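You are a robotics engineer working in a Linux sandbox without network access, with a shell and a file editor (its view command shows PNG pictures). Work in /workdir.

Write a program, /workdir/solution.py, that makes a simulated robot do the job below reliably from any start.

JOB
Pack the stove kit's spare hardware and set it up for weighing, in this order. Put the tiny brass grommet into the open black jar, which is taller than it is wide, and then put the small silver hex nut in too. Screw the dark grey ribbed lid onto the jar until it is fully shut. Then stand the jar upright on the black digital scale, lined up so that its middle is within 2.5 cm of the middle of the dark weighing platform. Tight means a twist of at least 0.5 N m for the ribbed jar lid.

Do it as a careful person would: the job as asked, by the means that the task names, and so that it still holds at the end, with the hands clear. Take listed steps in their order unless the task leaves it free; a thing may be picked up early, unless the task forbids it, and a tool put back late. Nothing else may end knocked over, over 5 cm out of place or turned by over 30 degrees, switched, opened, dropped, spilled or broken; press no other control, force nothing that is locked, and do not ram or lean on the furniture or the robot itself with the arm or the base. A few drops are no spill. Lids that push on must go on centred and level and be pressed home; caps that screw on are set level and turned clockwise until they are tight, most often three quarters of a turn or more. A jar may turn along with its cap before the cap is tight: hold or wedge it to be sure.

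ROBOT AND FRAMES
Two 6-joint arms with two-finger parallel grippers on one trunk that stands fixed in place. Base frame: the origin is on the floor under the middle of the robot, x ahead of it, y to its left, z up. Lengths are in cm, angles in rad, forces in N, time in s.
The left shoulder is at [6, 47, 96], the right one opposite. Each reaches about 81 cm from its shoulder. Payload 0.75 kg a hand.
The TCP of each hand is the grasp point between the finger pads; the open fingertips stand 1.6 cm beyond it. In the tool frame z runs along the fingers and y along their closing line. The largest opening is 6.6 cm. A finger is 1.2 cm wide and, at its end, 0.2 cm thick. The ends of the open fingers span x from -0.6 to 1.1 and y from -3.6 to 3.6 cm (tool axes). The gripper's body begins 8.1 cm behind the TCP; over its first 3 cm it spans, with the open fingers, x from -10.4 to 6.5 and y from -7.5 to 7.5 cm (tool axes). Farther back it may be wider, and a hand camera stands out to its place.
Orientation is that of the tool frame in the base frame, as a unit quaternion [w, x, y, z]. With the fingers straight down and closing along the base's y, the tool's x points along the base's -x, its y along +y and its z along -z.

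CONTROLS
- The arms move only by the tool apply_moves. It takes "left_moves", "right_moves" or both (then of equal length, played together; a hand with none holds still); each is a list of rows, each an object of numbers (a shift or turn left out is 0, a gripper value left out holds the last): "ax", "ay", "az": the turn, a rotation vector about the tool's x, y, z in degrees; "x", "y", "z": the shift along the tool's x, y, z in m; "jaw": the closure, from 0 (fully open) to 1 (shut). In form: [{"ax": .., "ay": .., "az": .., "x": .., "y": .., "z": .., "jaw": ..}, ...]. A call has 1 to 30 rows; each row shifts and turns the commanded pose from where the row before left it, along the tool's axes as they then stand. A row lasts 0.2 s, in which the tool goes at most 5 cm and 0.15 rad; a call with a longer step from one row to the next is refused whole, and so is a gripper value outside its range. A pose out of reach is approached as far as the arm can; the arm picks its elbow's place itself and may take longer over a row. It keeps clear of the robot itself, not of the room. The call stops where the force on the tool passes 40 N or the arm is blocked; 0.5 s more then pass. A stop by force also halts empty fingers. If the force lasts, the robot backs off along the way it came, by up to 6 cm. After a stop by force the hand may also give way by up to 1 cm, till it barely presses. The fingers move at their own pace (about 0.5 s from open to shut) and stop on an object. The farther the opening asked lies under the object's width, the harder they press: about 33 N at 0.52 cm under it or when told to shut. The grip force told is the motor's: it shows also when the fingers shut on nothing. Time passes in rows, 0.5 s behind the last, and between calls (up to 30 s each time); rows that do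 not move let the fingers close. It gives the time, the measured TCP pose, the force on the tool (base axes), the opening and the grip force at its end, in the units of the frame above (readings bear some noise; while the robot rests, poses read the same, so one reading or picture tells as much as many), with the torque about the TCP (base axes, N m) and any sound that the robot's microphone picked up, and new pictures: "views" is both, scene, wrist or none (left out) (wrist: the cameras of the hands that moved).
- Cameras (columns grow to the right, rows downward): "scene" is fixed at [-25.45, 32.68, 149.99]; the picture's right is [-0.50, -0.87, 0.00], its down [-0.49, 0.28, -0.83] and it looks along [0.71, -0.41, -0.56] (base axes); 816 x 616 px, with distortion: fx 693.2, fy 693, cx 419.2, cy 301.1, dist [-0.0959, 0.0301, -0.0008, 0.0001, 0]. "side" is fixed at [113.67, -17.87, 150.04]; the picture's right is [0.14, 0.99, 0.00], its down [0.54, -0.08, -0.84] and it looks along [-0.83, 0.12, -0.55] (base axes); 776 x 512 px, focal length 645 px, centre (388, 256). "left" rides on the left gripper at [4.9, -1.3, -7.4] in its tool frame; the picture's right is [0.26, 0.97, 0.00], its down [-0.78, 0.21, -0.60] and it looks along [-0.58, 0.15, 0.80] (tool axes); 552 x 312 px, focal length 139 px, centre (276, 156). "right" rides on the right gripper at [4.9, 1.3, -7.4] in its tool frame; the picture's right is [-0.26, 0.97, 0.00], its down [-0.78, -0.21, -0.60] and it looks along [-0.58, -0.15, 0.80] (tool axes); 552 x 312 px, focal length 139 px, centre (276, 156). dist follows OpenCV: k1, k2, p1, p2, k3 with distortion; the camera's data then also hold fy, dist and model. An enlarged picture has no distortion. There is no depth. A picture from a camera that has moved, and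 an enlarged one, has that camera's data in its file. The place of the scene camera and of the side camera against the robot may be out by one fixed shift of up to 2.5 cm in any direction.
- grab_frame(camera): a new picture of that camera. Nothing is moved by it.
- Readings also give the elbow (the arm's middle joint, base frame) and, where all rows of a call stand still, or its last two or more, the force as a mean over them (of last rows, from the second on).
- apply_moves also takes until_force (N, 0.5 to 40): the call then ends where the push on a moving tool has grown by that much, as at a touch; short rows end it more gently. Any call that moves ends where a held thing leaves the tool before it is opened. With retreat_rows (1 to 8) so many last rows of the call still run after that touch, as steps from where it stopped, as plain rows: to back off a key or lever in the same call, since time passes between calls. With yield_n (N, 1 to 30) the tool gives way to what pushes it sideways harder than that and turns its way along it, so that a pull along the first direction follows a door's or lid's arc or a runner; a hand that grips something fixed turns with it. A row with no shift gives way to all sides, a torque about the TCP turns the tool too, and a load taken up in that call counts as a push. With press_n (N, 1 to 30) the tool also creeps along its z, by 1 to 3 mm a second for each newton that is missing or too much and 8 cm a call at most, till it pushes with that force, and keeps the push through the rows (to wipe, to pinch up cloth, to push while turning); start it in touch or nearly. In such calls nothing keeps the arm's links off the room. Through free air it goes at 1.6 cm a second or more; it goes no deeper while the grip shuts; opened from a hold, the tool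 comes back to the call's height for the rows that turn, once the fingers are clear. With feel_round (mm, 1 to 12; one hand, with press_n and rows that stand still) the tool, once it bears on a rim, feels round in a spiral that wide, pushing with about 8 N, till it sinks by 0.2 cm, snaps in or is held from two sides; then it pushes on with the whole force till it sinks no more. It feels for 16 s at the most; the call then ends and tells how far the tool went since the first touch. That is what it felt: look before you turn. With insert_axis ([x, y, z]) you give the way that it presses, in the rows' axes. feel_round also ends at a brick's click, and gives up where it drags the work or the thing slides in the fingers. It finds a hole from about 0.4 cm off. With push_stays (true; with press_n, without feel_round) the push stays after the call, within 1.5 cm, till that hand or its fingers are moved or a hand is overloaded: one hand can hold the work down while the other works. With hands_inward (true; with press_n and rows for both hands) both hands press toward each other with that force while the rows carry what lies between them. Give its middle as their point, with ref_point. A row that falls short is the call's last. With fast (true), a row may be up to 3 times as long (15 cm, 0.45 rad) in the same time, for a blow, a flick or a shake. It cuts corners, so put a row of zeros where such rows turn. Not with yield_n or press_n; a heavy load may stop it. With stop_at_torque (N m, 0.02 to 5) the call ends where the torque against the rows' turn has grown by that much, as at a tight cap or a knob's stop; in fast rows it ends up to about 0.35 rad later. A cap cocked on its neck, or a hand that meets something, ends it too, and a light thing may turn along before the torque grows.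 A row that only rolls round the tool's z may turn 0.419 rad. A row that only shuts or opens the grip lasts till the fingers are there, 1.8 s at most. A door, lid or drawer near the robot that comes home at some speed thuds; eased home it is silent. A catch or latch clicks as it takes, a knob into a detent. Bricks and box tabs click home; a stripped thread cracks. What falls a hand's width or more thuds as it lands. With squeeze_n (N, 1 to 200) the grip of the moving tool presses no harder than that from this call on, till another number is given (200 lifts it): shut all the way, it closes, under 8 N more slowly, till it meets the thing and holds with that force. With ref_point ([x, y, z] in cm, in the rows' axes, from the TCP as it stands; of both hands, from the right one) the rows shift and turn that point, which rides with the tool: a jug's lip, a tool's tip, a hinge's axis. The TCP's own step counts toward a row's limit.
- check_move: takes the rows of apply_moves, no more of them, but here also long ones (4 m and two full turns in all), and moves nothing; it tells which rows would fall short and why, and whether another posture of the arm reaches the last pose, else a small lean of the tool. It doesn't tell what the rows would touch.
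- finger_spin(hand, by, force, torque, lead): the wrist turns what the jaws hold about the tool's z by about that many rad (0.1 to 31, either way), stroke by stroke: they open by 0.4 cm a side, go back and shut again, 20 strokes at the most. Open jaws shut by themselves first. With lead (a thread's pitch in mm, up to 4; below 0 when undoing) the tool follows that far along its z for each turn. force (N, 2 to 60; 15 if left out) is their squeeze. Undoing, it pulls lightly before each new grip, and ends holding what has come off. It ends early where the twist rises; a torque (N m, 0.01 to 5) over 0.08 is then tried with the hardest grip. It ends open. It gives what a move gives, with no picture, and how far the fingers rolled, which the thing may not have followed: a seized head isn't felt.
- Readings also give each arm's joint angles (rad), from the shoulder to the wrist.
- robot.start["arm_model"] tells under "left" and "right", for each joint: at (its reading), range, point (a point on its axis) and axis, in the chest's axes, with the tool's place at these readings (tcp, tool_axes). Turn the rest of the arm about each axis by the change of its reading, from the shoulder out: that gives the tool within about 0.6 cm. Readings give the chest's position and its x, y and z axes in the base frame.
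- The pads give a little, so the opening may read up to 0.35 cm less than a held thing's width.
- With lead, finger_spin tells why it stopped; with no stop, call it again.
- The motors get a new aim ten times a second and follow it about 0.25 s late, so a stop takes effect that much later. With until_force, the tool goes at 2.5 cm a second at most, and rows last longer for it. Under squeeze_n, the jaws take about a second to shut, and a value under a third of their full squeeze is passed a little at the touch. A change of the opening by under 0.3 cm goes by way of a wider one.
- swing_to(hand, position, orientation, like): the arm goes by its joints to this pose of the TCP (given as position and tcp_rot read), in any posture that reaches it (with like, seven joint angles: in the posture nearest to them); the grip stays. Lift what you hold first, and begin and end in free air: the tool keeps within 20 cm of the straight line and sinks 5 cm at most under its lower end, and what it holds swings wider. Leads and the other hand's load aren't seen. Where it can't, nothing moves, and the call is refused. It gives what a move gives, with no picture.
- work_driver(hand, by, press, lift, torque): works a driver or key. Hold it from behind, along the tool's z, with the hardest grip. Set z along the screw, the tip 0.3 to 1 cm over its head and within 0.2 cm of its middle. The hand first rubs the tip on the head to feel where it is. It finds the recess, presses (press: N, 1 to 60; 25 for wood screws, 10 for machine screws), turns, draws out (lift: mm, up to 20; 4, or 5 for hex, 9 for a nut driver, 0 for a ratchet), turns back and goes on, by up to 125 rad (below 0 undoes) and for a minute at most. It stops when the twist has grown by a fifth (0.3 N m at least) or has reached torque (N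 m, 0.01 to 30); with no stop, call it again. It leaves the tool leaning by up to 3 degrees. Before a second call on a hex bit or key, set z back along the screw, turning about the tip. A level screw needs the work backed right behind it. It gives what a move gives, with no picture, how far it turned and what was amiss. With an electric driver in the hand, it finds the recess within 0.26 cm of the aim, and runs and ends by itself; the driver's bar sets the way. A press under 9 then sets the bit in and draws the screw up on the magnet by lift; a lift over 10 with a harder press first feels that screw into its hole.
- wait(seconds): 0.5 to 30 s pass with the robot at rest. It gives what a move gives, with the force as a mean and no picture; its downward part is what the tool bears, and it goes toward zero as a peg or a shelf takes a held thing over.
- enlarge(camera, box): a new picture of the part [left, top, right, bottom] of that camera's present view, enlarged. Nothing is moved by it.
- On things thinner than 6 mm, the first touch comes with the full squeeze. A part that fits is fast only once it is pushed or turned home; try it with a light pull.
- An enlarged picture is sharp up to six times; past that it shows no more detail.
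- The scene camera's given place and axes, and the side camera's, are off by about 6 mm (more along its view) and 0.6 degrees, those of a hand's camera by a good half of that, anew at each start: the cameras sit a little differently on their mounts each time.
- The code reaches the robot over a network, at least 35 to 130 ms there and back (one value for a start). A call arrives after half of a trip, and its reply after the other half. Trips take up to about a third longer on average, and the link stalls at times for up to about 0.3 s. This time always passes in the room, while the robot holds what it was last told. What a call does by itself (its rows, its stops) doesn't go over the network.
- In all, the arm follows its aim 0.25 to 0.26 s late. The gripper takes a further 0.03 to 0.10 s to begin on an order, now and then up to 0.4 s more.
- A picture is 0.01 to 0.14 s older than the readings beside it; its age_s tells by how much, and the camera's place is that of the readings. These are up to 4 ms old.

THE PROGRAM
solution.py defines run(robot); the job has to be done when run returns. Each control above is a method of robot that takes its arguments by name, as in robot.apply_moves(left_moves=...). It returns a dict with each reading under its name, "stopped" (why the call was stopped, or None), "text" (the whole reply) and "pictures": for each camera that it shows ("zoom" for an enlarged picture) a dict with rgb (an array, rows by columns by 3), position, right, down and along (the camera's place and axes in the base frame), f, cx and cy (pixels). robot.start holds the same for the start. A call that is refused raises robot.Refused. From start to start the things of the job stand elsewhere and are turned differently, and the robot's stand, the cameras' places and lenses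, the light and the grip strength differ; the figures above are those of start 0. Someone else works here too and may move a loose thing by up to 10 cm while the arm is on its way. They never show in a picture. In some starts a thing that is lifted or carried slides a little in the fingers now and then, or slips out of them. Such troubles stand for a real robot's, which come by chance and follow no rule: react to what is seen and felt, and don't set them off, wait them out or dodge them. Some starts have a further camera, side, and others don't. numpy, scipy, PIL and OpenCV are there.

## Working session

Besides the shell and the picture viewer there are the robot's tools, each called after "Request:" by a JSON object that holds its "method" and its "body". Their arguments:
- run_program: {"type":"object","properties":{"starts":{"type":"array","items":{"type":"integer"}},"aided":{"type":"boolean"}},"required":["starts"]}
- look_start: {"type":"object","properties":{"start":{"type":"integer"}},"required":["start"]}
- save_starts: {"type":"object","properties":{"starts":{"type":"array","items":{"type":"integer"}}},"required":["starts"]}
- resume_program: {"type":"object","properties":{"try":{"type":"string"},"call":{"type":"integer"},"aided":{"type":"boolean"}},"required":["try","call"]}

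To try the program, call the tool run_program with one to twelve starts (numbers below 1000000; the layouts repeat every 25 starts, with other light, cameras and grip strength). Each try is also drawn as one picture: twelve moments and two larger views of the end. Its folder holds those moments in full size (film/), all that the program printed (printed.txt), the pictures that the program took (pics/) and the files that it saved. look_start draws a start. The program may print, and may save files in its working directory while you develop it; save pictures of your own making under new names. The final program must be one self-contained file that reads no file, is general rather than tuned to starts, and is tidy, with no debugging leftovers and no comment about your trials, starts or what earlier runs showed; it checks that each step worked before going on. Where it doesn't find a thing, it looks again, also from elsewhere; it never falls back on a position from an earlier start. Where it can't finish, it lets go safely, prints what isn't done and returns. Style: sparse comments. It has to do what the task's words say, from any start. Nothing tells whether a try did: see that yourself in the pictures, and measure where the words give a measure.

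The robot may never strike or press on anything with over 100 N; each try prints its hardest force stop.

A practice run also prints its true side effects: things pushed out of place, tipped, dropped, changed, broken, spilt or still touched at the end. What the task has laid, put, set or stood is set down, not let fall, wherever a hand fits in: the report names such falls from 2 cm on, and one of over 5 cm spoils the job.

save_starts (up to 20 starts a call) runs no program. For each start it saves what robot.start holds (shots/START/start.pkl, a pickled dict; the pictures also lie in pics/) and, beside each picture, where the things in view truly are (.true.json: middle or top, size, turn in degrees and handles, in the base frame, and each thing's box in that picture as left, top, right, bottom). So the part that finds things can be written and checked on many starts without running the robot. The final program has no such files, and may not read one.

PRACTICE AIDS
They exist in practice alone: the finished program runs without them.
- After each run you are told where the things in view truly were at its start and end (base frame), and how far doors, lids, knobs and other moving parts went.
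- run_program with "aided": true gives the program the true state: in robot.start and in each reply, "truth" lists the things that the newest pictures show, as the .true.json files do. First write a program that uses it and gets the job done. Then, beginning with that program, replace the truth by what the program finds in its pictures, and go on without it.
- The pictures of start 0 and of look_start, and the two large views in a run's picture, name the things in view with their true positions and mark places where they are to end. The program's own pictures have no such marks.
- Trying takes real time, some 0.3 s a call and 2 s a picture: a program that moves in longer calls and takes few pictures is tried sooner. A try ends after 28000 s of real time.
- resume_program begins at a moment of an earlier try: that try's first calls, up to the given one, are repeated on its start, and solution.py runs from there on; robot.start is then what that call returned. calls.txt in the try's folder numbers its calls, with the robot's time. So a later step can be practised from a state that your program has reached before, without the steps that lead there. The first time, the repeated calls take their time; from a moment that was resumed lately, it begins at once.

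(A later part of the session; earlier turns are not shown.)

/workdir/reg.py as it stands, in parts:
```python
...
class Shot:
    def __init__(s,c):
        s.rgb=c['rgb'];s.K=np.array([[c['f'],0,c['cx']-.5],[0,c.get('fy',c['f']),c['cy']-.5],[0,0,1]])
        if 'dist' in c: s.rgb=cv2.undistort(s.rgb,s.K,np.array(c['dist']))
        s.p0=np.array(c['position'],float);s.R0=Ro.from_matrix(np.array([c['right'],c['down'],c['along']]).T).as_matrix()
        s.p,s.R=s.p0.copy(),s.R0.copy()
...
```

View /workdir/v/a.png

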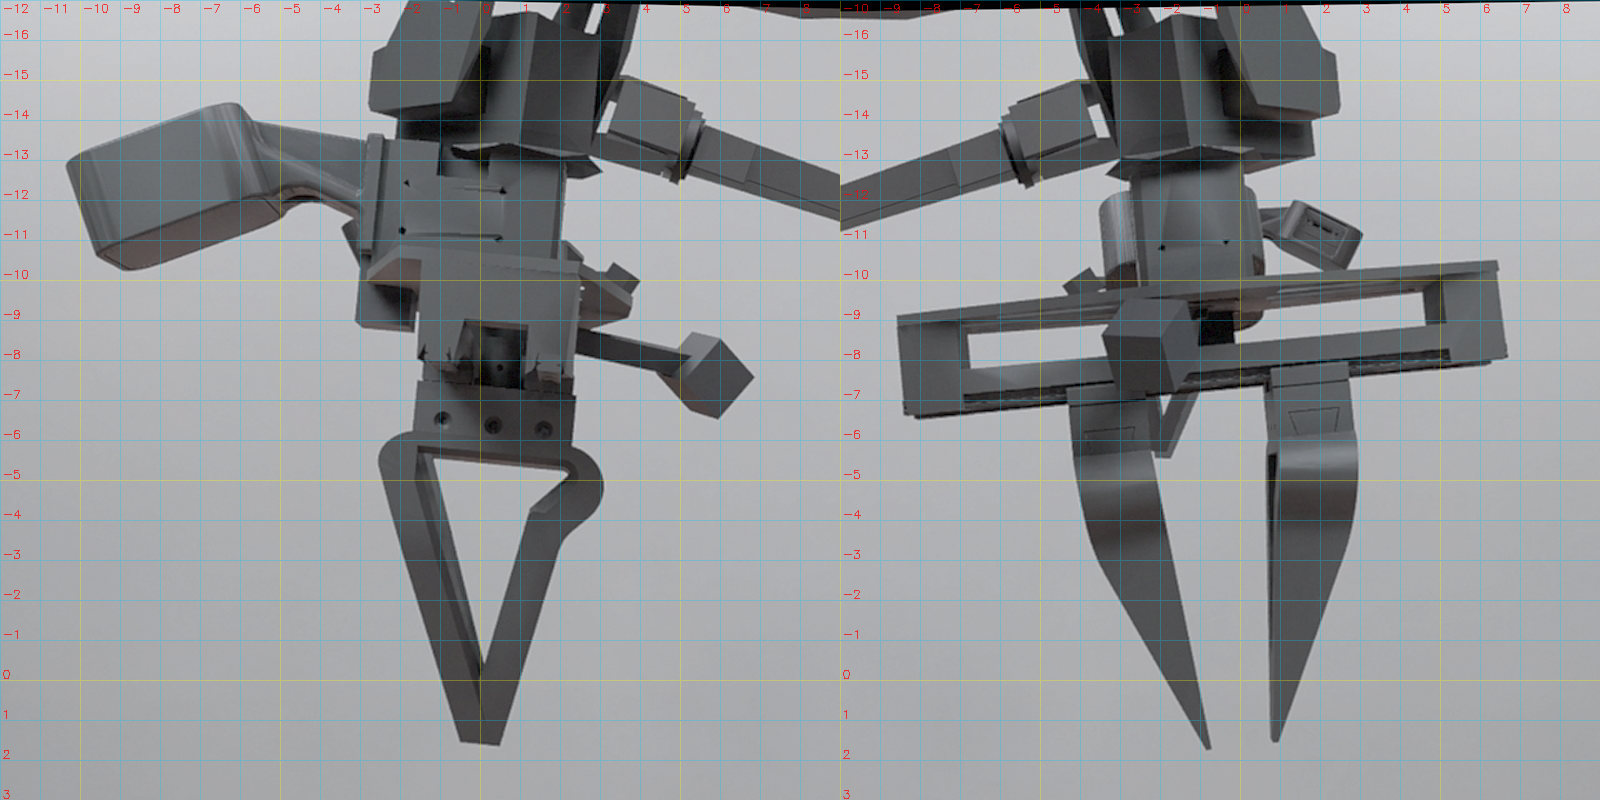

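```bash
mkdir -p /workdir/src; cd /workdir/src; cat > a_base.py <<'E'
"""Packs a grommet and a nut into a jar, screws the lid on and stands the jar on the scale.

Lengths are in cm and angles in rad. The arms are first calibrated on the grain of the bench,
so that every later pose is a true one rather than one read from the motors.
"""
import cv2
import numpy as np

BENCH_GUESS = 86.0
UP = np.array([0.0, 0.0, 1.0])
DOWN = np.diag([-1.0, 1.0, -1.0])
REAL_JOINTS = [0, 1, 3, 4, 5, 6]
OPEN = 6.6
TIP = np.array([0.2, 0.0, 1.6])


class Trouble(Exception):
    """A step did not work."""


def rot(vector):
    return cv2.Rodrigues(np.array(vector, float))[0]


def rotvec(matrix):
    sine = np.array([matrix[2, 1] - matrix[1, 2], matrix[0, 2] - matrix[2, 0], matrix[1, 0] - matrix[0, 1]]) / 2
    size = np.linalg.norm(sine)
    return sine * (np.arctan2(size, (np.trace(matrix) - 1) / 2) / size if size > 1e-9 else 1)


def squared_up(matrix):
    u, _, vt = np.linalg.svd(matrix)
    return u @ vt


def wrap(angle):
    return (angle + np.pi) % (2 * np.pi) - np.pi


def heading(angle):
    return np.array([np.cos(angle), np.sin(angle), 0.0])


def gap(a, b):
    return float(np.hypot(a[0] - b[0], a[1] - b[1]))


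def facing(yaw, tilt=0.0, toward=None):
    """Fingers down, the camera looking along yaw, then swung up by tilt toward a heading."""
    return rot(np.cross(heading(yaw if toward is None else toward), UP) * tilt) @ rot(UP * yaw) @ DOWN


def swing_and_yaw(R):
    axis = np.cross(-UP, R[:, 2])
    swing = axis * np.arctan2(np.linalg.norm(axis), -R[2, 2]) / max(np.linalg.norm(axis), 1e-9)
    level = rot(-swing) @ R @ DOWN
    return swing, np.arctan2(level[1, 0], level[0, 0])


E
cat > b_arm.py <<'E'
class Link:
    """The robot and its newest readings."""

    def __init__(self, robot):
        self.robot = robot
        self.readings = robot.start

    def call(self, control, **arguments):
        try:
            reply = getattr(self.robot, control)(**arguments)
        except self.robot.Refused as refusal:
            raise Trouble(f"{control} was refused: {refusal}") from None
        if "left_position" in reply:
            self.readings = reply
        return reply


class Arm:
    """One arm: its kinematics, their calibration, and moves that allow for the play in its joints."""

    # Spread of: six joint zeros, sag of shoulder, elbow and wrist, camera shift, camera turn.
    SPREAD = np.array([0.025, 0.01, 0.01, 0.06, 0.04, 0.05] + [0.008] * 3 + [0.4] * 3 + [0.005] * 3)
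    SAGGING = [1, 2, 4]

    def __init__(self, link, name):
        self.link, self.name = link, name
        start = link.readings
        model = start["arm_model"][name]
        chest = np.array(start["chest position"], float)
        self.zero, self.limits, self.axes, self.points = (
            np.array(model[key], float)[REAL_JOINTS] for key in ("at", "range", "axis", "point"))
        self.axes /= np.linalg.norm(self.axes, axis=1, keepdims=True)
        self.points += chest
        self.tool = np.array(model["tcp"]) + chest, squared_up(np.array(model["tool_axes"]).T)
        self.shoulder = self.points[1]
        self.side = np.sign(self.shoulder[1])
        self.hand_length = np.linalg.norm(self.tool[0] - self.points[4])
        self.fix = np.zeros(len(self.SPREAD))
        self.width = OPEN
        self.sent = self.chain(self.joints)[:2]
        self.aim, self.way = self.joints, np.zeros(6)
        self.learnt = np.zeros((6, 2))
        self.doubt = np.array([np.diag([0.01, 0.005]) ** 2] * 6)

    def read(self, what):
        return np.array(self.link.readings[f"{self.name}_{what}"], float)

    @property
    def joints(self):
        return self.read("joint angles")[REAL_JOINTS]

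    @property
    def opening(self):
        return float(self.read("gripper_width"))

    @property
    def pose(self):
        return self.true(self.joints)[:2]

    def chain(self, q):
        R, shift, axes, points = np.eye(3), np.zeros(3), [], []
        for axis, point, angle in zip(self.axes, self.points, q - self.zero):
            axes.append(R @ axis)
            points.append(R @ point + shift)
            turn = rot(axis * angle)
            shift, R = shift + R @ (point - turn @ point), R @ turn
        p, axes = R @ self.tool[0] + shift, np.array(axes)
        return p, R @ self.tool[1], np.vstack([np.cross(axes, p - np.array(points)).T, axes.T])

    def levers(self, q):
        return self.chain(q)[2][2, self.SAGGING] / 30

    def true(self, q):
        bent = q + self.fix[:6]
        bent[self.SAGGING] += self.fix[6:9] * self.levers(q)
        return self.chain(bent)

    def solve(self, p, R, q):
        weight = np.array([1, 1, 1, 20, 20, 20])
        for _ in range(60):
            at, axes, J = self.true(q)
            error = np.r_[p - at, rotvec(R @ axes.T)] * weight
            if np.abs(error).max() < 0.003:
                break
            J = J * weight[:, None]
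            step = np.linalg.solve(J.T @ J + 0.3 * np.eye(6), J.T @ error)
            q = q + step * min(1, 0.3 / np.abs(step).max())
        if np.abs(error).max() > 0.15 or (q < self.limits[:, 0] + 0.03).any() or (q > self.limits[:, 1] - 0.03).any():
            raise Trouble(f"the {self.name} arm can't reach {np.round(p, 1)}")
        return q

    def bearing(self, p):
        return np.arctan2(p[1] - self.shoulder[1], p[0] - self.shoulder[0])

    def stretch(self, p, R):
        return np.linalg.norm(p - self.hand_length * R[:, 2] - self.shoulder)

    def lean_for(self, p, limit=57.5):
        """The least outward tilt of the fingers with which p is in easy reach, or None."""
        for tilt in np.arange(0, 1.1, 0.05):
            if self.stretch(p, facing(self.bearing(p), tilt)) <= limit:
                return tilt
        return None

    def play(self, q, way):
        """How far the motors' aim has to lead joints that move this way."""
        out = gap(self.chain(q)[0] - self.hand_length * self.chain(q)[1][:, 2], self.shoulder)
        middle = np.array([0, 0.003 - 0.00055 * out, -0.005, 0, 0, 0]) + self.learnt[:, 0]
        half = np.array([0.003, 0.00042 * out, 0.008, 0.003, 0.004, 0.003]) + self.learnt[:, 1]
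        return middle + way * np.maximum(half, 0.001)

    def learn(self, travel):
        miss = self.aim - self.joints
        for j in np.flatnonzero(self.way):
            self.doubt[j] += np.diag([1e-6 + (0.01 * travel) ** 2, (0.003 * travel) ** 2])
            h = np.array([1, self.way[j]])
            gain = self.doubt[j] @ h / (h @ self.doubt[j] @ h + 0.002 ** 2)
            self.learnt[j] += gain * np.clip(miss[j], -0.04, 0.04)
            self.doubt[j] -= np.outer(gain, h @ self.doubt[j])

    def rows_to(self, p, R):
        start, axes = self.sent
        turn = rotvec(axes.T @ R)
        count = int(max(np.linalg.norm(p - start) / 4.8, np.linalg.norm(turn) / 0.145)) + 1
        self.sent = p, R
        shifts = [(axes @ rot(turn * i / count)).T @ (p - start) / count / 100 for i in range(count)]
        return [dict(zip(("x", "y", "z", "ax", "ay", "az"), map(float, np.r_[shift, np.degrees(turn) / count])))
                for shift in shifts]

    def send(self, rows, **options):
        """Plays rows; tells whether they ran in full."""
        for i in range(0, len(rows), 30):
            reply = self.link.call("apply_moves", **{self.name + "_moves": rows[i:i + 30]}, **options)
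            if reply["stopped"] or any("out of reach" in key for key in reply):
                self.resume()
                return False
        return True

    def resume(self):
        """Takes the present posture as the aim, after something else has set the motors' aim."""
        self.aim, self.way = self.joints, np.zeros(6)
        self.sent = self.chain(self.aim + self.play(self.aim, self.way))[:2]
        self.doubt[:, 0, 0] += 0.015 ** 2

    def route(self, goals, pace):
        """Postures along straight lines through the goals; the wrist never rolls past its stop."""
        q, postures = self.aim, []
        a, A = self.true(q)[:2]
        for b, B in goals:
            (swing_a, yaw_a), (swing_b, yaw_b) = swing_and_yaw(A), swing_and_yaw(B)
            yaw_a, yaw_b = (self.bearing(p) + wrap(yaw - self.bearing(p)) for p, yaw in ((a, yaw_a), (b, yaw_b)))
            turn = np.hypot(np.linalg.norm(swing_b - swing_a), yaw_b - yaw_a)
            count = int(max(np.linalg.norm(b - a) / pace, turn / 0.12)) + 1
            for t in np.arange(1, count + 1) / count:
                R = rot(swing_a + t * (swing_b - swing_a)) @ facing(yaw_a + t * (yaw_b - yaw_a))
                q = self.solve(a + t * (b - a), R, q)
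                postures.append(q)
            a, A = b, B
        return postures

    def follow(self, postures, free=True, **options):
        rows, travel = [], 0.0
        for q in postures:
            step = q - self.aim
            self.way = np.where(np.abs(step) > 0.0007, np.sign(step), self.way)
            self.aim, travel = q, travel + np.abs(step[:5]).max()
            rows += self.rows_to(*self.chain(q + self.play(q, self.way))[:2])
        done = self.send(rows + [{}], **options)
        if done and free:
            self.learn(travel)
        return done

    def move(self, *goals, pace=3.5, free=True):
        if not self.follow(self.route(goals, pace), free):
            raise Trouble(f"the {self.name} arm was stopped on its way")

    def miss(self):
        (p, R), (goal, axes) = self.pose, self.true(self.aim)[:2]
        return goal - p, np.linalg.norm(rotvec(axes @ R.T))

    def settle(self, within=0.15, tries=6):
        """Nudges the joints that friction has left off their aim."""
        for _ in range(tries):
            shift, turn = self.miss()
            if np.hypot(*shift[:2]) < within and abs(shift[2]) < 1.5 * within and turn < 0.1 * within:
                return True
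            off = self.aim - self.joints
            effect = np.abs(off) * np.array([45, 45, 35, 20, 20, 6])
            self.way = np.where(effect > min(0.5 * within, 0.6 * effect.max()), np.sign(off), 0)
            if not self.send(self.rows_to(*self.chain(self.aim + self.play(self.aim, self.way))[:2]) + [{}]):
                raise Trouble(f"the {self.name} arm was stopped on its way")
            self.learn(0)
        return False

    def jaws(self, width, squeeze=200):
        self.width = width
        self.send([{"jaw": float(np.clip(1 - width / OPEN, 0, 1))}, {}], squeeze_n=squeeze)
        return self.opening


E
cat > c_cal.py <<'E'
class Shot:
    """A picture of a hand's camera, with the camera's calibrated place."""

    def __init__(self, arm, picture):
        self.arm, self.joints, self.opening = arm, arm.joints, arm.opening
        f, cx, cy = picture["f"], picture["cx"], picture["cy"]
        self.K = np.array([[f, 0, cx - 0.5], [0, picture.get("fy", f), cy - 0.5], [0, 0, 1]])
        self.rgb = np.ascontiguousarray(picture["rgb"])
        if "dist" in picture:
            self.rgb = cv2.undistort(self.rgb, self.K, np.array(picture["dist"], float))
        p, R, _ = arm.chain(self.joints)
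        axes = squared_up(np.array([picture["right"], picture["down"], picture["along"]], float).T)
        self.mount = R.T @ (np.array(picture["position"]) - p), R.T @ axes
        self.slack = np.zeros(6)
        self.place()

    def place(self):
        p, R, self.J = self.arm.true(self.joints)
        self.tool = p + self.slack[:3], rot(self.slack[3:]) @ R
        self.p = self.tool[0] + self.tool[1] @ (self.mount[0] + self.arm.fix[9:12])
        self.R = self.tool[1] @ rot(self.arm.fix[12:]) @ self.mount[1]

    def sensitivity(self):
        """The camera's shift and turn by the arm's calibration values and by the shot's own slack."""
        carry = np.eye(6)
        carry[:3, 3:] = np.cross(np.eye(3), self.p - self.tool[0]).T
        by_joint = carry @ self.J
        by_sag = by_joint[:, Arm.SAGGING] * self.arm.levers(self.joints)
        return np.hstack([by_joint, by_sag, np.kron(np.eye(2), self.tool[1])]), carry

    def pixels(self, points):
        v = (np.asarray(points) - self.p) @ self.R @ self.K.T
        return v[..., :2] / np.maximum(v[..., 2:], 1e-3)

    def flat(self, image, corner, size, cell, z):
        """The image laid onto the level plane at z (rows along x), and its pixels per cm there."""
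        H = self.K @ self.R.T @ np.array([[0, cell, corner[0] - self.p[0]], [cell, 0, corner[1] - self.p[1]],
                                          [0, 0, z - self.p[2]]])
        laid = cv2.warpPerspective(image, H, size[::-1], flags=cv2.INTER_LINEAR | cv2.WARP_INVERSE_MAP)
        i, j = np.mgrid[:size[0], :size[1]]
        depth = H[2, 0] * j + H[2, 1] * i + H[2, 2]
        detail = np.sqrt(abs(np.linalg.det(H)) / np.maximum(depth, 1) ** 3) / cell * (depth > 1)
        laid[depth <= 1] = 0
        return laid, detail


def blur(image, sigma):
    return cv2.GaussianBlur(image, (0, 0), sigma)


class Calibration:
    """Fits both arms' errors and the bench's height so that the grain lines up in all shots."""

    CORNER, CELL, SIZE = np.array([14.0, -55.0]), 0.125, (400, 960)
    SLACK = np.array([0.04] * 3 + [0.0015] * 3)

    def __init__(self, arms):
        self.arms, self.shots, self.z = arms, [], BENCH_GUESS

    def grain(self, shot):
        laid, detail = shot.flat(blur(shot.rgb.astype(np.float32) + 2, 0.5), self.CORNER, self.SIZE, self.CELL, self.z)
        laid = np.maximum(laid, 1)
        light, soft = np.log(laid.sum(2)), np.log(blur(laid, 1))
        red, warm = soft[..., 0] - soft[..., 1], soft[..., 0] - soft[..., 2]
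        usable = (detail > 2.2) & (light > 4.3)
        wood = usable & (red > 0.15) & (red < 0.7)
        if wood.sum() > 200:
            off = [a - np.median(a[wood]) for a in (red, warm, light)]
            wood = usable & (abs(off[0]) < 0.16) & (abs(off[1]) < 0.22) & (abs(off[2] + 0.1) < 0.6)
        mask = cv2.erode(wood.astype(np.uint8), np.ones((7, 7))).astype(np.float32)

        def mean(image, sigma):
            return blur(image * mask, sigma) / (blur(mask, sigma) + 1e-4)

        band = mean(light, 1) - mean(light, 4)
        return (np.clip(band / np.sqrt(mean(band * band, 6) + 1e-5), -2.5, 2.5) * mask).astype(np.float32), mask

    def matches(self, first, second, reach, half, step):
        """Patches of one grain map found in another: both places and a weight matrix for each."""
        (F, M), (G, N) = first, (np.pad(a, reach) for a in second)
        shared = cv2.blur(M * cv2.dilate(second[1], np.ones((reach, reach))), (2 * half, 2 * half))
        found = []
        for i, j in np.argwhere(shared[half:-half:step, half:-half:step] > 0.5) * step:
            here, there = np.s_[i:i + 2 * half, j:j + 2 * half], np.s_[i:i + 2 * (half + reach), j:j + 2 * (half + reach)]
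            f, g = F[here], G[there]
            cross, own, other = (cv2.matchTemplate(a, b, cv2.TM_CCORR)
                                 for a, b in ((g, f), (N[there], f * f), (g * g, M[here])))
            score = cross / np.sqrt((np.maximum(own, 0) + 20) * (np.maximum(other, 0) + 20))
            a, b = np.unravel_index(score.argmax(), score.shape)
            if score[a, b] < 0.45 or min(a, b) < 1 or max(a, b) >= 2 * reach:
                continue
            k = score[a - 1:a + 2, b - 1:b + 2].astype(float)
            twist = (k[2, 2] + k[0, 0] - k[0, 2] - k[2, 0]) / 4
            peak = -np.array([[k[2, 1] + k[0, 1] - 2 * k[1, 1], twist], [twist, k[1, 2] + k[1, 0] - 2 * k[1, 1]]])
            if np.linalg.eigvalsh(peak)[0] < 0.003:
                continue
            fine = np.linalg.solve(peak, [k[2, 1] - k[0, 1], k[1, 2] - k[1, 0]]) / 2
            if np.abs(fine).max() > 1:
                continue
            energy, index = f * f * N[there][a:a + 2 * half, b:b + 2 * half], np.arange(2 * half)
            middle = np.array([i, j]) + np.array([energy.sum(1) @ index, energy.sum(0) @ index]) / energy.sum()
            spot = self.CORNER + middle * self.CELL
            weight = np.linalg.cholesky(peak * 20 / (1.1 - k[1, 1])).T / self.CELL
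            found.append(np.r_[spot, self.z, spot + (np.array([a, b]) - reach + fine) * self.CELL, self.z, weight.ravel()])
        return np.array(found)

    def on_bench(self, shot, rays):
        d = rays @ shot.R.T
        v = d * (self.z - shot.p[2]) / d[:, 2:]
        by_shift = np.concatenate([np.broadcast_to(np.eye(2), (len(d), 2, 2)), -d[:, :2, None] / d[:, 2:, None]], 2)
        by_turn = by_shift @ np.stack([np.cross(axis, v) for axis in np.eye(3)], 2)
        return (shot.p + v)[:, :2], np.concatenate([by_shift, by_turn], 2)

    def adjust(self, ties, loose):
        count, own = len(self.shots), len(Arm.SPREAD)
        spread = np.r_[1.0, Arm.SPREAD, Arm.SPREAD, np.tile(self.SLACK, count)]
        for tolerance in np.geomspace(loose, 1.5, 10):
            H, g, fits = np.zeros((6 * count, 6 * count)), np.zeros(6 * count), np.zeros(count)
            for i, j, rays_i, rays_j, weight, span in ties:
                (a, Ja), (b, Jb) = self.on_bench(self.shots[i], rays_i), self.on_bench(self.shots[j], rays_j)
                height = self.shots[i].p[2] + self.shots[j].p[2] - 2 * self.z
                J = np.concatenate([Ja, -Jb], 2)
                J[:, :, [2, 8]] -= (a - b)[..., None] / height
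                error, J = (weight @ (a - b)[..., None])[..., 0] * span / height, weight @ J * span / height
                size = (error ** 2).sum(1)
                trusted = (J * (0.3 / (1 + size / tolerance ** 2) ** 2)[:, None, None]).reshape(-1, 12)
                index = np.r_[6 * i:6 * i + 6, 6 * j:6 * j + 6]
                H[np.ix_(index, index)] += trusted.T @ J.reshape(-1, 12)
                g[index] += trusted.T @ error.ravel()
                fits[[i, j]] += (size < 2).sum()
            A = np.zeros((6 * count, len(spread)))
            A[2::6, 0] = -1
            for i, shot in enumerate(self.shots):
                at, slack = 1 + own * self.arms.index(shot.arm), 1 + 2 * own + 6 * i
                A[6 * i:6 * i + 6, at:at + own], A[6 * i:6 * i + 6, slack:slack + 6] = shot.sensitivity()
            x = np.concatenate([[self.z - BENCH_GUESS], *(arm.fix for arm in self.arms), *(s.slack for s in self.shots)])
            x -= np.linalg.solve(A.T @ H @ A + np.diag(spread ** -2), A.T @ g + x / spread ** 2)
            self.z = BENCH_GUESS + x[0]
            for arm, values in zip(self.arms, x[1:1 + 2 * own].reshape(2, own)):
                arm.fix = values
            for shot, values in zip(self.shots, x[1 + 2 * own:].reshape(count, 6)):
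                shot.slack = values
                shot.place()
        return fits

    def fit(self):
        """Tells whether the shots of both arms agree well."""
        for reach, half, step, loose in ((32, 28, 36, 60), (10, 20, 28, 15), (4, 20, 20, 3)):
            grains, ties = [self.grain(shot) for shot in self.shots], []
            for i, a in enumerate(self.shots):
                for j, b in enumerate(self.shots[:i]):
                    found = self.matches(grains[i], grains[j], reach, half, step)
                    if len(found) >= 4:
                        ties.append((i, j, (found[:, :3] - a.p) @ a.R, (found[:, 3:6] - b.p) @ b.R,
                                     found[:, 6:].reshape(-1, 2, 2), a.p[2] + b.p[2] - 2 * self.z))
            fits = self.adjust(ties, loose)
        good = [shot.arm for shot, count in zip(self.shots, fits) if count > 100]
        return all(good.count(arm) >= 5 for arm in self.arms)


E
cat > ../dev.py <<'E'
import pickle,time,sys,glob,numpy as np,traceback
np.set_printoptions(precision=2,suppress=True,linewidth=220)
def load(d='/workdir/src'):
    import types
    m=types.ModuleType('core');sys.modules['core']=m
    src=''.join(open(f).read() for f in sorted(glob.glob(d+'/*.py')))
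    exec(compile(src,'core_all.py','exec'),m.__dict__);m.SRC=src;return m
class Spy:
    def __init__(s,robot):
        s._r=robot;s.start=robot.start;s.Refused=robot.Refused;s.log=[];s.out=open('out.txt','w',buffering=1)
    def note(s,*a): print('#',*[round(x,3) if isinstance(x,float) else x for x in a],file=s.out)
    def __getattr__(s,n):
        def f(**k):
            try: r=getattr(s._r,n)(**k)
            except s.Refused as e: print('REFUSED',n,e,file=s.out);raise
            s.log.append(dict(n=n,k=k,r=r))
            h='left' if 'left_moves' in k or k.get('hand')=='left' else 'right'
            if 'left_position' in r:
                ex=[l for l in r['text'].split('\n') if not l.startswith(('left_','right_','chest','time_s','left joints','right joints'))]
                o={a:b for a,b in k.items() if 'moves' not in a and a not in('position','orientation','like','hand')}
                print(len(s.log),r['time_s'],n[:5],h[0],len(k.get(h+'_moves',[])),o or '',r[h+'_position'],'F',r[h+'_ft_force'],'M',r[h+'_moment'][2],'w',r[h+'_gripper_width'],r[h+'_grip_force'],*ex,file=s.out)
            return r
        return f
    def save(s,**extra): pickle.dump((s.start,s.log,extra),open('log.pkl','wb'))
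E
cat > ../solution.py <<'E'
import sys; sys.path.insert(0,'/workdir')
import dev; C=dev.load(); from core import *
import time
def run(robot):
    spy=dev.Spy(robot);L=Link(spy);arms=[Arm(L,'left'),Arm(L,'right')];cal=Calibration(arms)
    def park(a):
        p=np.array([26,36*a.side,110.]);a.move((p,facing(a.bearing(p))))
    def shot(a): return Shot(a,L.call('grab_frame',camera=a.name)['pictures'][a.name])
    try:
        for a in arms: park(a);a.jaws(0)
        for a in arms:
            for x,y,z,t,ro in ((38,32,110,.1,0),(43,16,110,.25,0),(50,10,104,.8,0),(35,3,104,.15,0),(32,12,102,0,1.7),(32,24,108,0,2.8),(28,26,100,-.15,.3),(34,20,102,0,-1.7)):
                p=np.array([x,(y if a.side>0 else y*.8)*a.side,z*1.]);b=a.bearing(p)
                a.move((p,facing(b+ro*a.side,t,b)));spy.note('miss',*a.miss());cal.shots.append(shot(a))
            park(a)
        t=time.time();spy.note(cal.fit(),time.time()-t,cal.z)
        for a in arms: spy.note(np.degrees(a.fix[:9]),a.fix[9:12],np.degrees(a.fix[12:]))
        for a in arms:
            p=np.array([33,26*a.side,100.]);R=facing(a.bearing(p))
            a.move((p,R));spy.note('miss',*a.miss());spy.note(a.settle(.1),*a.miss())
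            for w in (0,3,6.6):
                a.jaws(w);L.call('enlarge',camera=a.name,box=[184,80,368,184]);shot(a)
            for d in ([0,0,-2],[0,0,-2],[3,0,0],[0,3,0],[0,0,3],[.3,0,0],[0,.3,0],[0,0,-.5]):
                p=p+d;a.move((p,R),pace=1.5);spy.note('miss',*a.miss());n=len(spy.log);spy.note('settled',a.settle(.1),len(spy.log)-n,*a.miss())
            spy.note(a.learnt.T*1000)
            park(a)
    finally: spy.save(fix=[a.fix for a in arms],z=cal.z)
E
```

```text
(no output)
```

Request:
{"method": "run_program", "body": {"starts": [0,9,15,17]}}

```text
start 0: the program ran to its end; ended at 131 s after 88 calls; force stops 0; side effects: none; picture: runs/007_start0/film.png
truly, at the start (base frame, cm): brass grommet middle [42.5, 33.2, 86.4], turned 156.0 degrees; black parts jar middle [34.4, 13.9, 89.8], turned 111.0 degrees; nut middle [34.9, 3.6, 86.4], turned 108.0 degrees; scale platform top [62.2, 14.0, 87.8], turned -90.0 degrees; shallow black cup middle [52.8, 31.6, 87.1], turned -90.0 degrees; scale power button middle [54.2, 18.3, 87.6], slid to -0.0 (shut 0.0, open 0.2); aluminium pot middle [61.1, 31.3, 89.1], turned -90.0 degrees; aluminium heat sheet middle [59.4, 38.0, 86.1], turned -90.0 degrees; scale tare button middle [54.2, 9.7, 87.6], slid to -0.0 (shut 0.0, open 0.2); ribbed jar lid middle [43.0, 3.0, 86.8], turned -90.0 degrees; sponge middle [54.0, -31.5, 87.6]; small mesh pot stand middle [63.9, 41.8, 88.0], turned -62.0 degrees; black digital scale middle [60.0, 14.0, 86.9], turned -90.0 degrees; thermometer probe middle [75.6, 27.2, 98.1], turned -90.0 degrees
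truly, at the end (base frame, cm): brass grommet middle [42.5, 33.2, 86.4], turned 156.0 degrees; black parts jar middle [34.4, 13.9, 89.8], turned 111.0 degrees; nut middle [34.9, 3.6, 86.4], turned 108.0 degrees; scale platform top [62.2, 14.0, 87.8], turned -90.0 degrees; shallow black cup middle [52.8, 31.6, 87.1], turned -90.0 degrees; sponge middle [54.0, -31.5, 87.6]; teaspoon middle [50.5, -15.0, 86.7], turned -87.0 degrees; aluminium heat sheet middle [59.4, 38.0, 86.1], turned -90.0 degrees; scale power button middle [54.2, 18.3, 87.6], slid to -0.0 (shut 0.0, open 0.2); aluminium pot middle [61.1, 31.3, 89.1], turned -90.0 degrees; ribbed jar lid middle [43.0, 3.0, 86.8], turned -90.0 degrees; small mesh pot stand middle [63.9, 41.8, 88.0], turned -62.0 degrees; scale tare button middle [54.2, 9.7, 87.6], slid to -0.0 (shut 0.0, open 0.2)
truly, parts that move: scale power button slides from 0 (shut) to 2 (open) mm: -0 at the start, -0 to -0 on the way, -0 at the end; scale tare button slides from 0 (shut) to 2 (open) mm: -0 at the start, -0 to -0 on the way, -0 at the end; thermometer power button slides from 0 (shut) to 2 (open) mm: -0 at the start, -0 to -0 on the way, -0 at the end; thermometer unit button slides from 0 (shut) to 2 (open) mm: -0 at the start, -0 to -0 on the way, -0 at the end

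start 9: the program ran to its end; ended at 128 s after 87 calls; force stops 0; side effects: none; picture: runs/007_start9/film.png
truly, at the start (base frame, cm): brass grommet middle [32.5, 13.2, 86.4], turned 161.0 degrees; black parts jar middle [33.1, -2.9, 89.8], turned 35.0 degrees; nut middle [40.1, -10.2, 86.4], turned 139.0 degrees; scale platform top [62.2, -6.0, 87.8], turned -90.0 degrees; ribbed jar lid middle [43.0, -17.0, 86.8], turned -90.0 degrees; shallow black cup middle [52.8, 11.6, 87.1], turned -90.0 degrees; scale tare button middle [54.2, -10.3, 87.6], slid to -0.0 (shut 0.0, open 0.2); scale power button middle [54.2, -1.7, 87.6], slid to -0.0 (shut 0.0, open 0.2); teaspoon middle [50.5, -35.0, 86.7], turned -87.0 degrees; aluminium pot middle [61.1, 11.3, 89.1], turned -90.0 degrees; enamel mug middle [60.0, -32.0, 90.0], turned -120.0 degrees; aluminium heat sheet middle [59.4, 17.9, 86.1], turned -90.0 degrees; black digital scale middle [60.0, -6.0, 86.9], turned -90.0 degrees; white bottle cap middle [64.0, -19.5, 86.7], turned -90.0 degrees
truly, at the end (base frame, cm): brass grommet middle [32.5, 13.2, 86.4], turned 161.0 degrees; black parts jar middle [33.1, -2.9, 89.8], turned 35.0 degrees; nut middle [40.1, -10.2, 86.4], turned 139.0 degrees; scale platform top [62.2, -6.0, 87.8], turned -90.0 degrees; teaspoon middle [50.5, -35.0, 86.7], turned -87.0 degrees; ribbed jar lid middle [43.0, -17.0, 86.8], turned -90.0 degrees; sponge middle [54.0, -51.5, 87.6]; enamel mug middle [60.0, -32.0, 90.0], turned -120.0 degrees; square mesh trivet middle [59.5, 44.5, 86.1], turned -82.0 degrees; shallow black cup middle [52.8, 11.6, 87.1], turned -90.0 degrees; lighter trigger middle [51.7, 64.0, 88.1], slid to -0.0 (shut 0.0,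 open 0.3); aluminium heat sheet middle [59.4, 17.9, 86.1], turned -90.0 degrees; scale tare button middle [54.2, -10.3, 87.6], slid to -0.0 (shut 0.0, open 0.2)
truly, parts that move: scale tare button slides from 0 (shut) to 2 (open) mm: -0 at the start, -0 to -0 on the way, -0 at the end; scale power button slides from 0 (shut) to 2 (open) mm: -0 at the start, -0 to -0 on the way, -0 at the end; lighter trigger slides from 0 (shut) to 3 (open) mm: -0 at the start, -0 to -0 on the way, -0 at the end; thermometer unit button slides from 0 (shut) to 2 (open) mm: -0 at the start, -0 to -0 on the way, -0 at the end; thermometer power button slides from 0 (shut) to 2 (open) mm: -0 at the start, -0 to -0 on the way, -0 at the end

start 15: the program ran to its end; ended at 124 s after 85 calls; force stops 0; side effects: none; picture: runs/007_start15/film.png
truly, at the start (base frame, cm): brass grommet middle [27.6, -11.9, 86.4], turned -42.0 degrees; black parts jar middle [41.7, -10.6, 89.8], turned -172.0 degrees; nut middle [25.3, -16.0, 86.4], turned -51.0 degrees; scale platform top [62.2, -16.0, 87.8], turned -90.0 degrees; lighter trigger middle [51.7, 54.0, 88.1], slid to -0.0 (shut 0.0, open 0.3); ribbed jar lid middle [43.0, -27.0, 86.8], turned -90.0 degrees; green long lighter middle [51.9, 51.3, 87.0], turned -86.0 degrees; stopwatch start button middle [61.7, 54.2, 87.8], slid to -0.0 (shut 0.0, open 0.2); stopwatch reset button middle [62.2, 56.5, 87.8], slid to -0.0 (shut 0.0, open 0.2); teaspoon middle [50.5, -45.0, 86.7], turned -87.0 degrees; square mesh trivet middle [59.5, 34.5, 86.1], turned -82.0 degrees; scale tare button middle [54.2, -20.3, 87.6], slid to -0.0 (shut 0.0, open 0.2); grey stopwatch middle [63.5, 55.0, 86.8], turned -102.0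 degrees; aluminium pot lid middle [64.5, 45.5, 87.0], turned -90.0 degrees; enamel mug middle [60.0, -42.0, 90.0], turned -120.0 degrees; scale power button middle [54.2, -11.7, 87.6], slid to -0.0 (shut 0.0, open 0.2)
truly, at the end (base frame, cm): brass grommet middle [27.6, -11.9, 86.4], turned -42.0 degrees; black parts jar middle [41.7, -10.6, 89.8], turned -172.0 degrees; nut middle [25.3, -16.0, 86.4], turned -51.0 degrees; scale platform top [62.2, -16.0, 87.8], turned -90.0 degrees; ribbed jar lid middle [43.0, -27.0, 86.8], turned -90.0 degrees; teaspoon middle [50.5, -45.0, 86.7], turned -87.0 degrees; scale tare button middle [54.2, -20.3, 87.6], slid to -0.0 (shut 0.0, open 0.2); lighter trigger middle [51.7, 54.0, 88.1], slid to -0.0 (shut 0.0, open 0.3); enamel mug middle [60.0, -42.0, 90.0], turned -120.0 degrees; green long lighter middle [51.9, 51.3, 87.0], turned -86.0 degrees; square mesh trivet middle [59.5, 34.5, 86.1], turned -82.0 degrees; scale power button middle [54.2, -11.7, 87.6], slid to -0.0 (shut 0.0, open 0.2); sponge middle [54.0, -61.5, 87.6]; white bottle cap middle [64.0, -29.5, 86.7], turned -90.0 degrees
truly, parts that move: lighter trigger slides from 0 (shut) to 3 (open) mm: -0 at the start, -0 to -0 on the way, -0 at the end; stopwatch start button slides from 0 (shut) to 2 (open) mm: -0 at the start, -0 to -0 on the way, -0 at the end; stopwatch reset button slides from 0 (shut) to 2 (open) mm: -0 at the start, -0 to -0 on the way, -0 at the end; scale tare button slides from 0 (shut) to 2 (open) mm: -0 at the start, -0 to -0 on the way, -0 at the end; scale power button slides from 0 (shut) to 2 (open) mm: -0 at the start, -0 to -0 on the way, -0 at the end

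start 17: the program ran to its end; ended at 127 s after 85 calls; force stops 0; side effects: none; picture: runs/007_start17/film.png
truly, at the start (base frame, cm): brass grommet middle [42.7, 29.1, 86.4], turned 143.0 degrees; black parts jar middle [35.5, 18.9, 89.8], turned -72.0 degrees; nut middle [28.8, 15.0, 86.4], turned 141.0 degrees; scale platform top [67.2, 19.0, 87.8], turned -90.0 degrees; shallow black cup middle [57.8, 36.6, 87.1], turned -90.0 degrees; scale power button middle [59.2, 23.3, 87.6], slid to -0.0 (shut 0.0, open 0.2); ribbed jar lid middle [48.0, 8.0, 86.8], turned -90.0 degrees; scale tare button middle [59.2, 14.7, 87.6], slid to -0.0 (shut 0.0, open 0.2); aluminium pot middle [66.1, 36.3, 89.1], turned -90.0 degrees; aluminium heat sheet middle [64.4, 43.0, 86.1], turned -90.0 degrees; black digital scale middle [65.0, 19.0, 86.9], turned -90.0 degrees
truly, at the end (base frame, cm): brass grommet middle [42.7, 29.1, 86.4], turned 143.0 degrees; black parts jar middle [35.5, 18.9, 89.8], turned -72.0 degrees; nut middle [28.8, 15.0, 86.4], turned 141.0 degrees; scale platform top [67.2, 19.0, 87.8], turned -90.0 degrees; shallow black cup middle [57.8, 36.6, 87.1], turned -90.0 degrees; sponge middle [59.0, -26.5, 87.6]; scale power button middle [59.2, 23.3, 87.6], slid to -0.0 (shut 0.0, open 0.2); ribbed jar lid middle [48.0, 8.0, 86.8], turned -90.0 degrees
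truly, parts that move: scale power button slides from 0 (shut) to 2 (open) mm: -0 at the start, -0 to -0 on the way, -0 at the end; scale tare button slides from 0 (shut) to 2 (open) mm: -0 at the start, -0 to -0 on the way, -0 at the end; thermometer power button slides from 0 (shut) to 2 (open) mm: -0 at the start, -0 to -0 on the way, -0 at the end; thermometer unit button slides from 0 (shut) to 2 (open) mm: -0 at the start, -0 to -0 on the way, -0 at the end
```

```bash
cd /workdir; grep '^#' runs/007_start0/out.txt | sed 's/  */ /g'; for s in 9 15 17; do grep -E '^# (True|False) [0-9]|^# \[.*\] \[' runs/007_start$s/out.txt; grep -c "settled True" runs/007_start$s/out.txt; done
```

```text
# miss [ 0.04 0. -0.21] 0.01
# miss [-0.06 0.09 -0.14] 0.007
# miss [ 0.27 -0.15 0.17] 0.012
# miss [-0.23 0.04 0.12] 0.01
# miss [ 0.07 0.05 -0.26] 0.008
# miss [ 0.11 -0.03 0.15] 0.004
# miss [0.02 0.19 0.11] 0.007
# miss [-0.02 -0.08 -0.17] 0.005
# miss [ 0.1 0.07 -0.27] 0.013
# miss [ 0.15 -0.07 -0.22] 0.007
# miss [0.16 0.24 0.08] 0.012
# miss [-0.2 -0.25 0.23] 0.009
# miss [-0.07 -0.15 0.01] 0.008
# miss [0.03 0.06 0.03] 0.004
# miss [-0.02 0.15 -0.03] 0.008
# miss [ 0.16 -0.01 0.13] 0.005
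# True 41.25 86.177
# [-0.73 -0.1 -0.33 2.09 -0.13 1.44 0.15 -0.28 0.02] [ 0.26 0.22 -0.21] [-0.25 0.18 -0.02]
# [-0.03 -0.07 0.26 0.18 -0.02 1.69 -0.1 0.25 0.03] [ 0.35 0.31 -0.48] [ 0.26 -0.06 0. ]
# miss [ 0.09 -0.2 -0.04] 0.002
# True [-0.06 0. -0.11] 0.004
# miss [ 0.03 -0.03 0.05] 0.003
# settled True 0 [ 0.03 -0.03 0.05] 0.003
# miss [ 0.05 -0. 0.02] 0.003
# settled True 0 [ 0.05 -0. 0.02] 0.003
# miss [-0.04 0.08 -0.15] 0.002
# settled True 0 [-0.04 0.08 -0.15] 0.002
# miss [-0.07 0.11 -0.09] 0.005
# settled True 5 [ 0.04 0.02 -0.11] 0.003
# miss [-0.06 0.07 -0.23] 0.006
# settled True 2 [0.03 0.02 0.03] 0.002
# miss [-0.02 0.03 0.06] 0.002
# settled True 0 [-0.02 0.03 0.06] 0.002
# miss [-0.09 -0.08 -0.1 ] 0.004
# settled True 1 [0. 0.03 0.07] 0.004
# miss [0.03 0.01 0.11] 0.002
# settled True 0 [0.03 0.01 0.11] 0.002
# [[-3.45 7.82 2.59 1.06 1.13 -1.95]
# miss [ 0.19 0.27 -0.03] 0.009
# True [-0.02 0.03 0.02] 0.002
# miss [-0.07 -0.03 -0.02] 0.006
# settled True 0 [-0.07 -0.03 -0.02] 0.006
# miss [-0.06 -0.02 0.02] 0.007
# settled True 0 [-0.06 -0.02 0.02] 0.007
# miss [-0.21 0.04 -0.04] 0.009
# settled True 1 [-0.04 0.01 -0.04] 0.003
# miss [-0.11 0.05 0.02] 0.003
# settled True 1 [-0. -0.03 0.13] 0.004
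# miss [ 0.07 0.02 -0.12] 0.009
# settled True 0 [ 0.07 0.02 -0.12] 0.009
# miss [ 0.01 0.08 -0.05] 0.002
# settled True 0 [ 0.01 0.08 -0.05] 0.002
# miss [0.02 0.04 0.09] 0.004
# settled True 0 [0.02 0.04 0.09] 0.004
# miss [ 0.01 -0.01 0.04] 0.005
# settled True 0 [ 0.01 -0.01 0.04] 0.005
# [[-6.14 5.27 0.61 7.44 1.9 -7.2 ]
# True 39.038 86.433
# [ 0.12 -0.18 -0.35 -0.19 -0.24 -0.93 -0.02 -0.03  0.05] [ 0.21 -0.15 -0.68] [0.28 0.16 0.01]
# [-0.89 -0.42 -0.34  2.96 -0.78  2.12  0.09 -0.27  0.03] [-0.12  0.01  0.38] [ 0.16 -0.08  0.02]
16
# True 39.896 85.692
# [ 2.6   0.61  0.01 -5.74 -0.84 -3.65 -0.09  0.32 -0.24] [0.34 0.24 0.12] [ 0.13 -0.08  0.03]
# [-0.56  0.39 -0.42 -0.94  2.91  2.47  0.15 -0.26  0.02] [ 0.08 -0.09  0.25] [-0.06  0.2   0.03]
16
# True 39.237 85.984
# [-0.43  0.05  0.49 -0.53  0.09  2.24 -0.17  0.45 -0.1 ] [ 0.14  0.2  -0.34] [-0.23  0.05 -0.03]
# [ 0.6   0.1  -0.04 -0.33 -2.72  0.72 -0.01  0.08 -0.09] [ 0.04  0.1  -0.15] [-0.18  0.17  0.  ]
16
```

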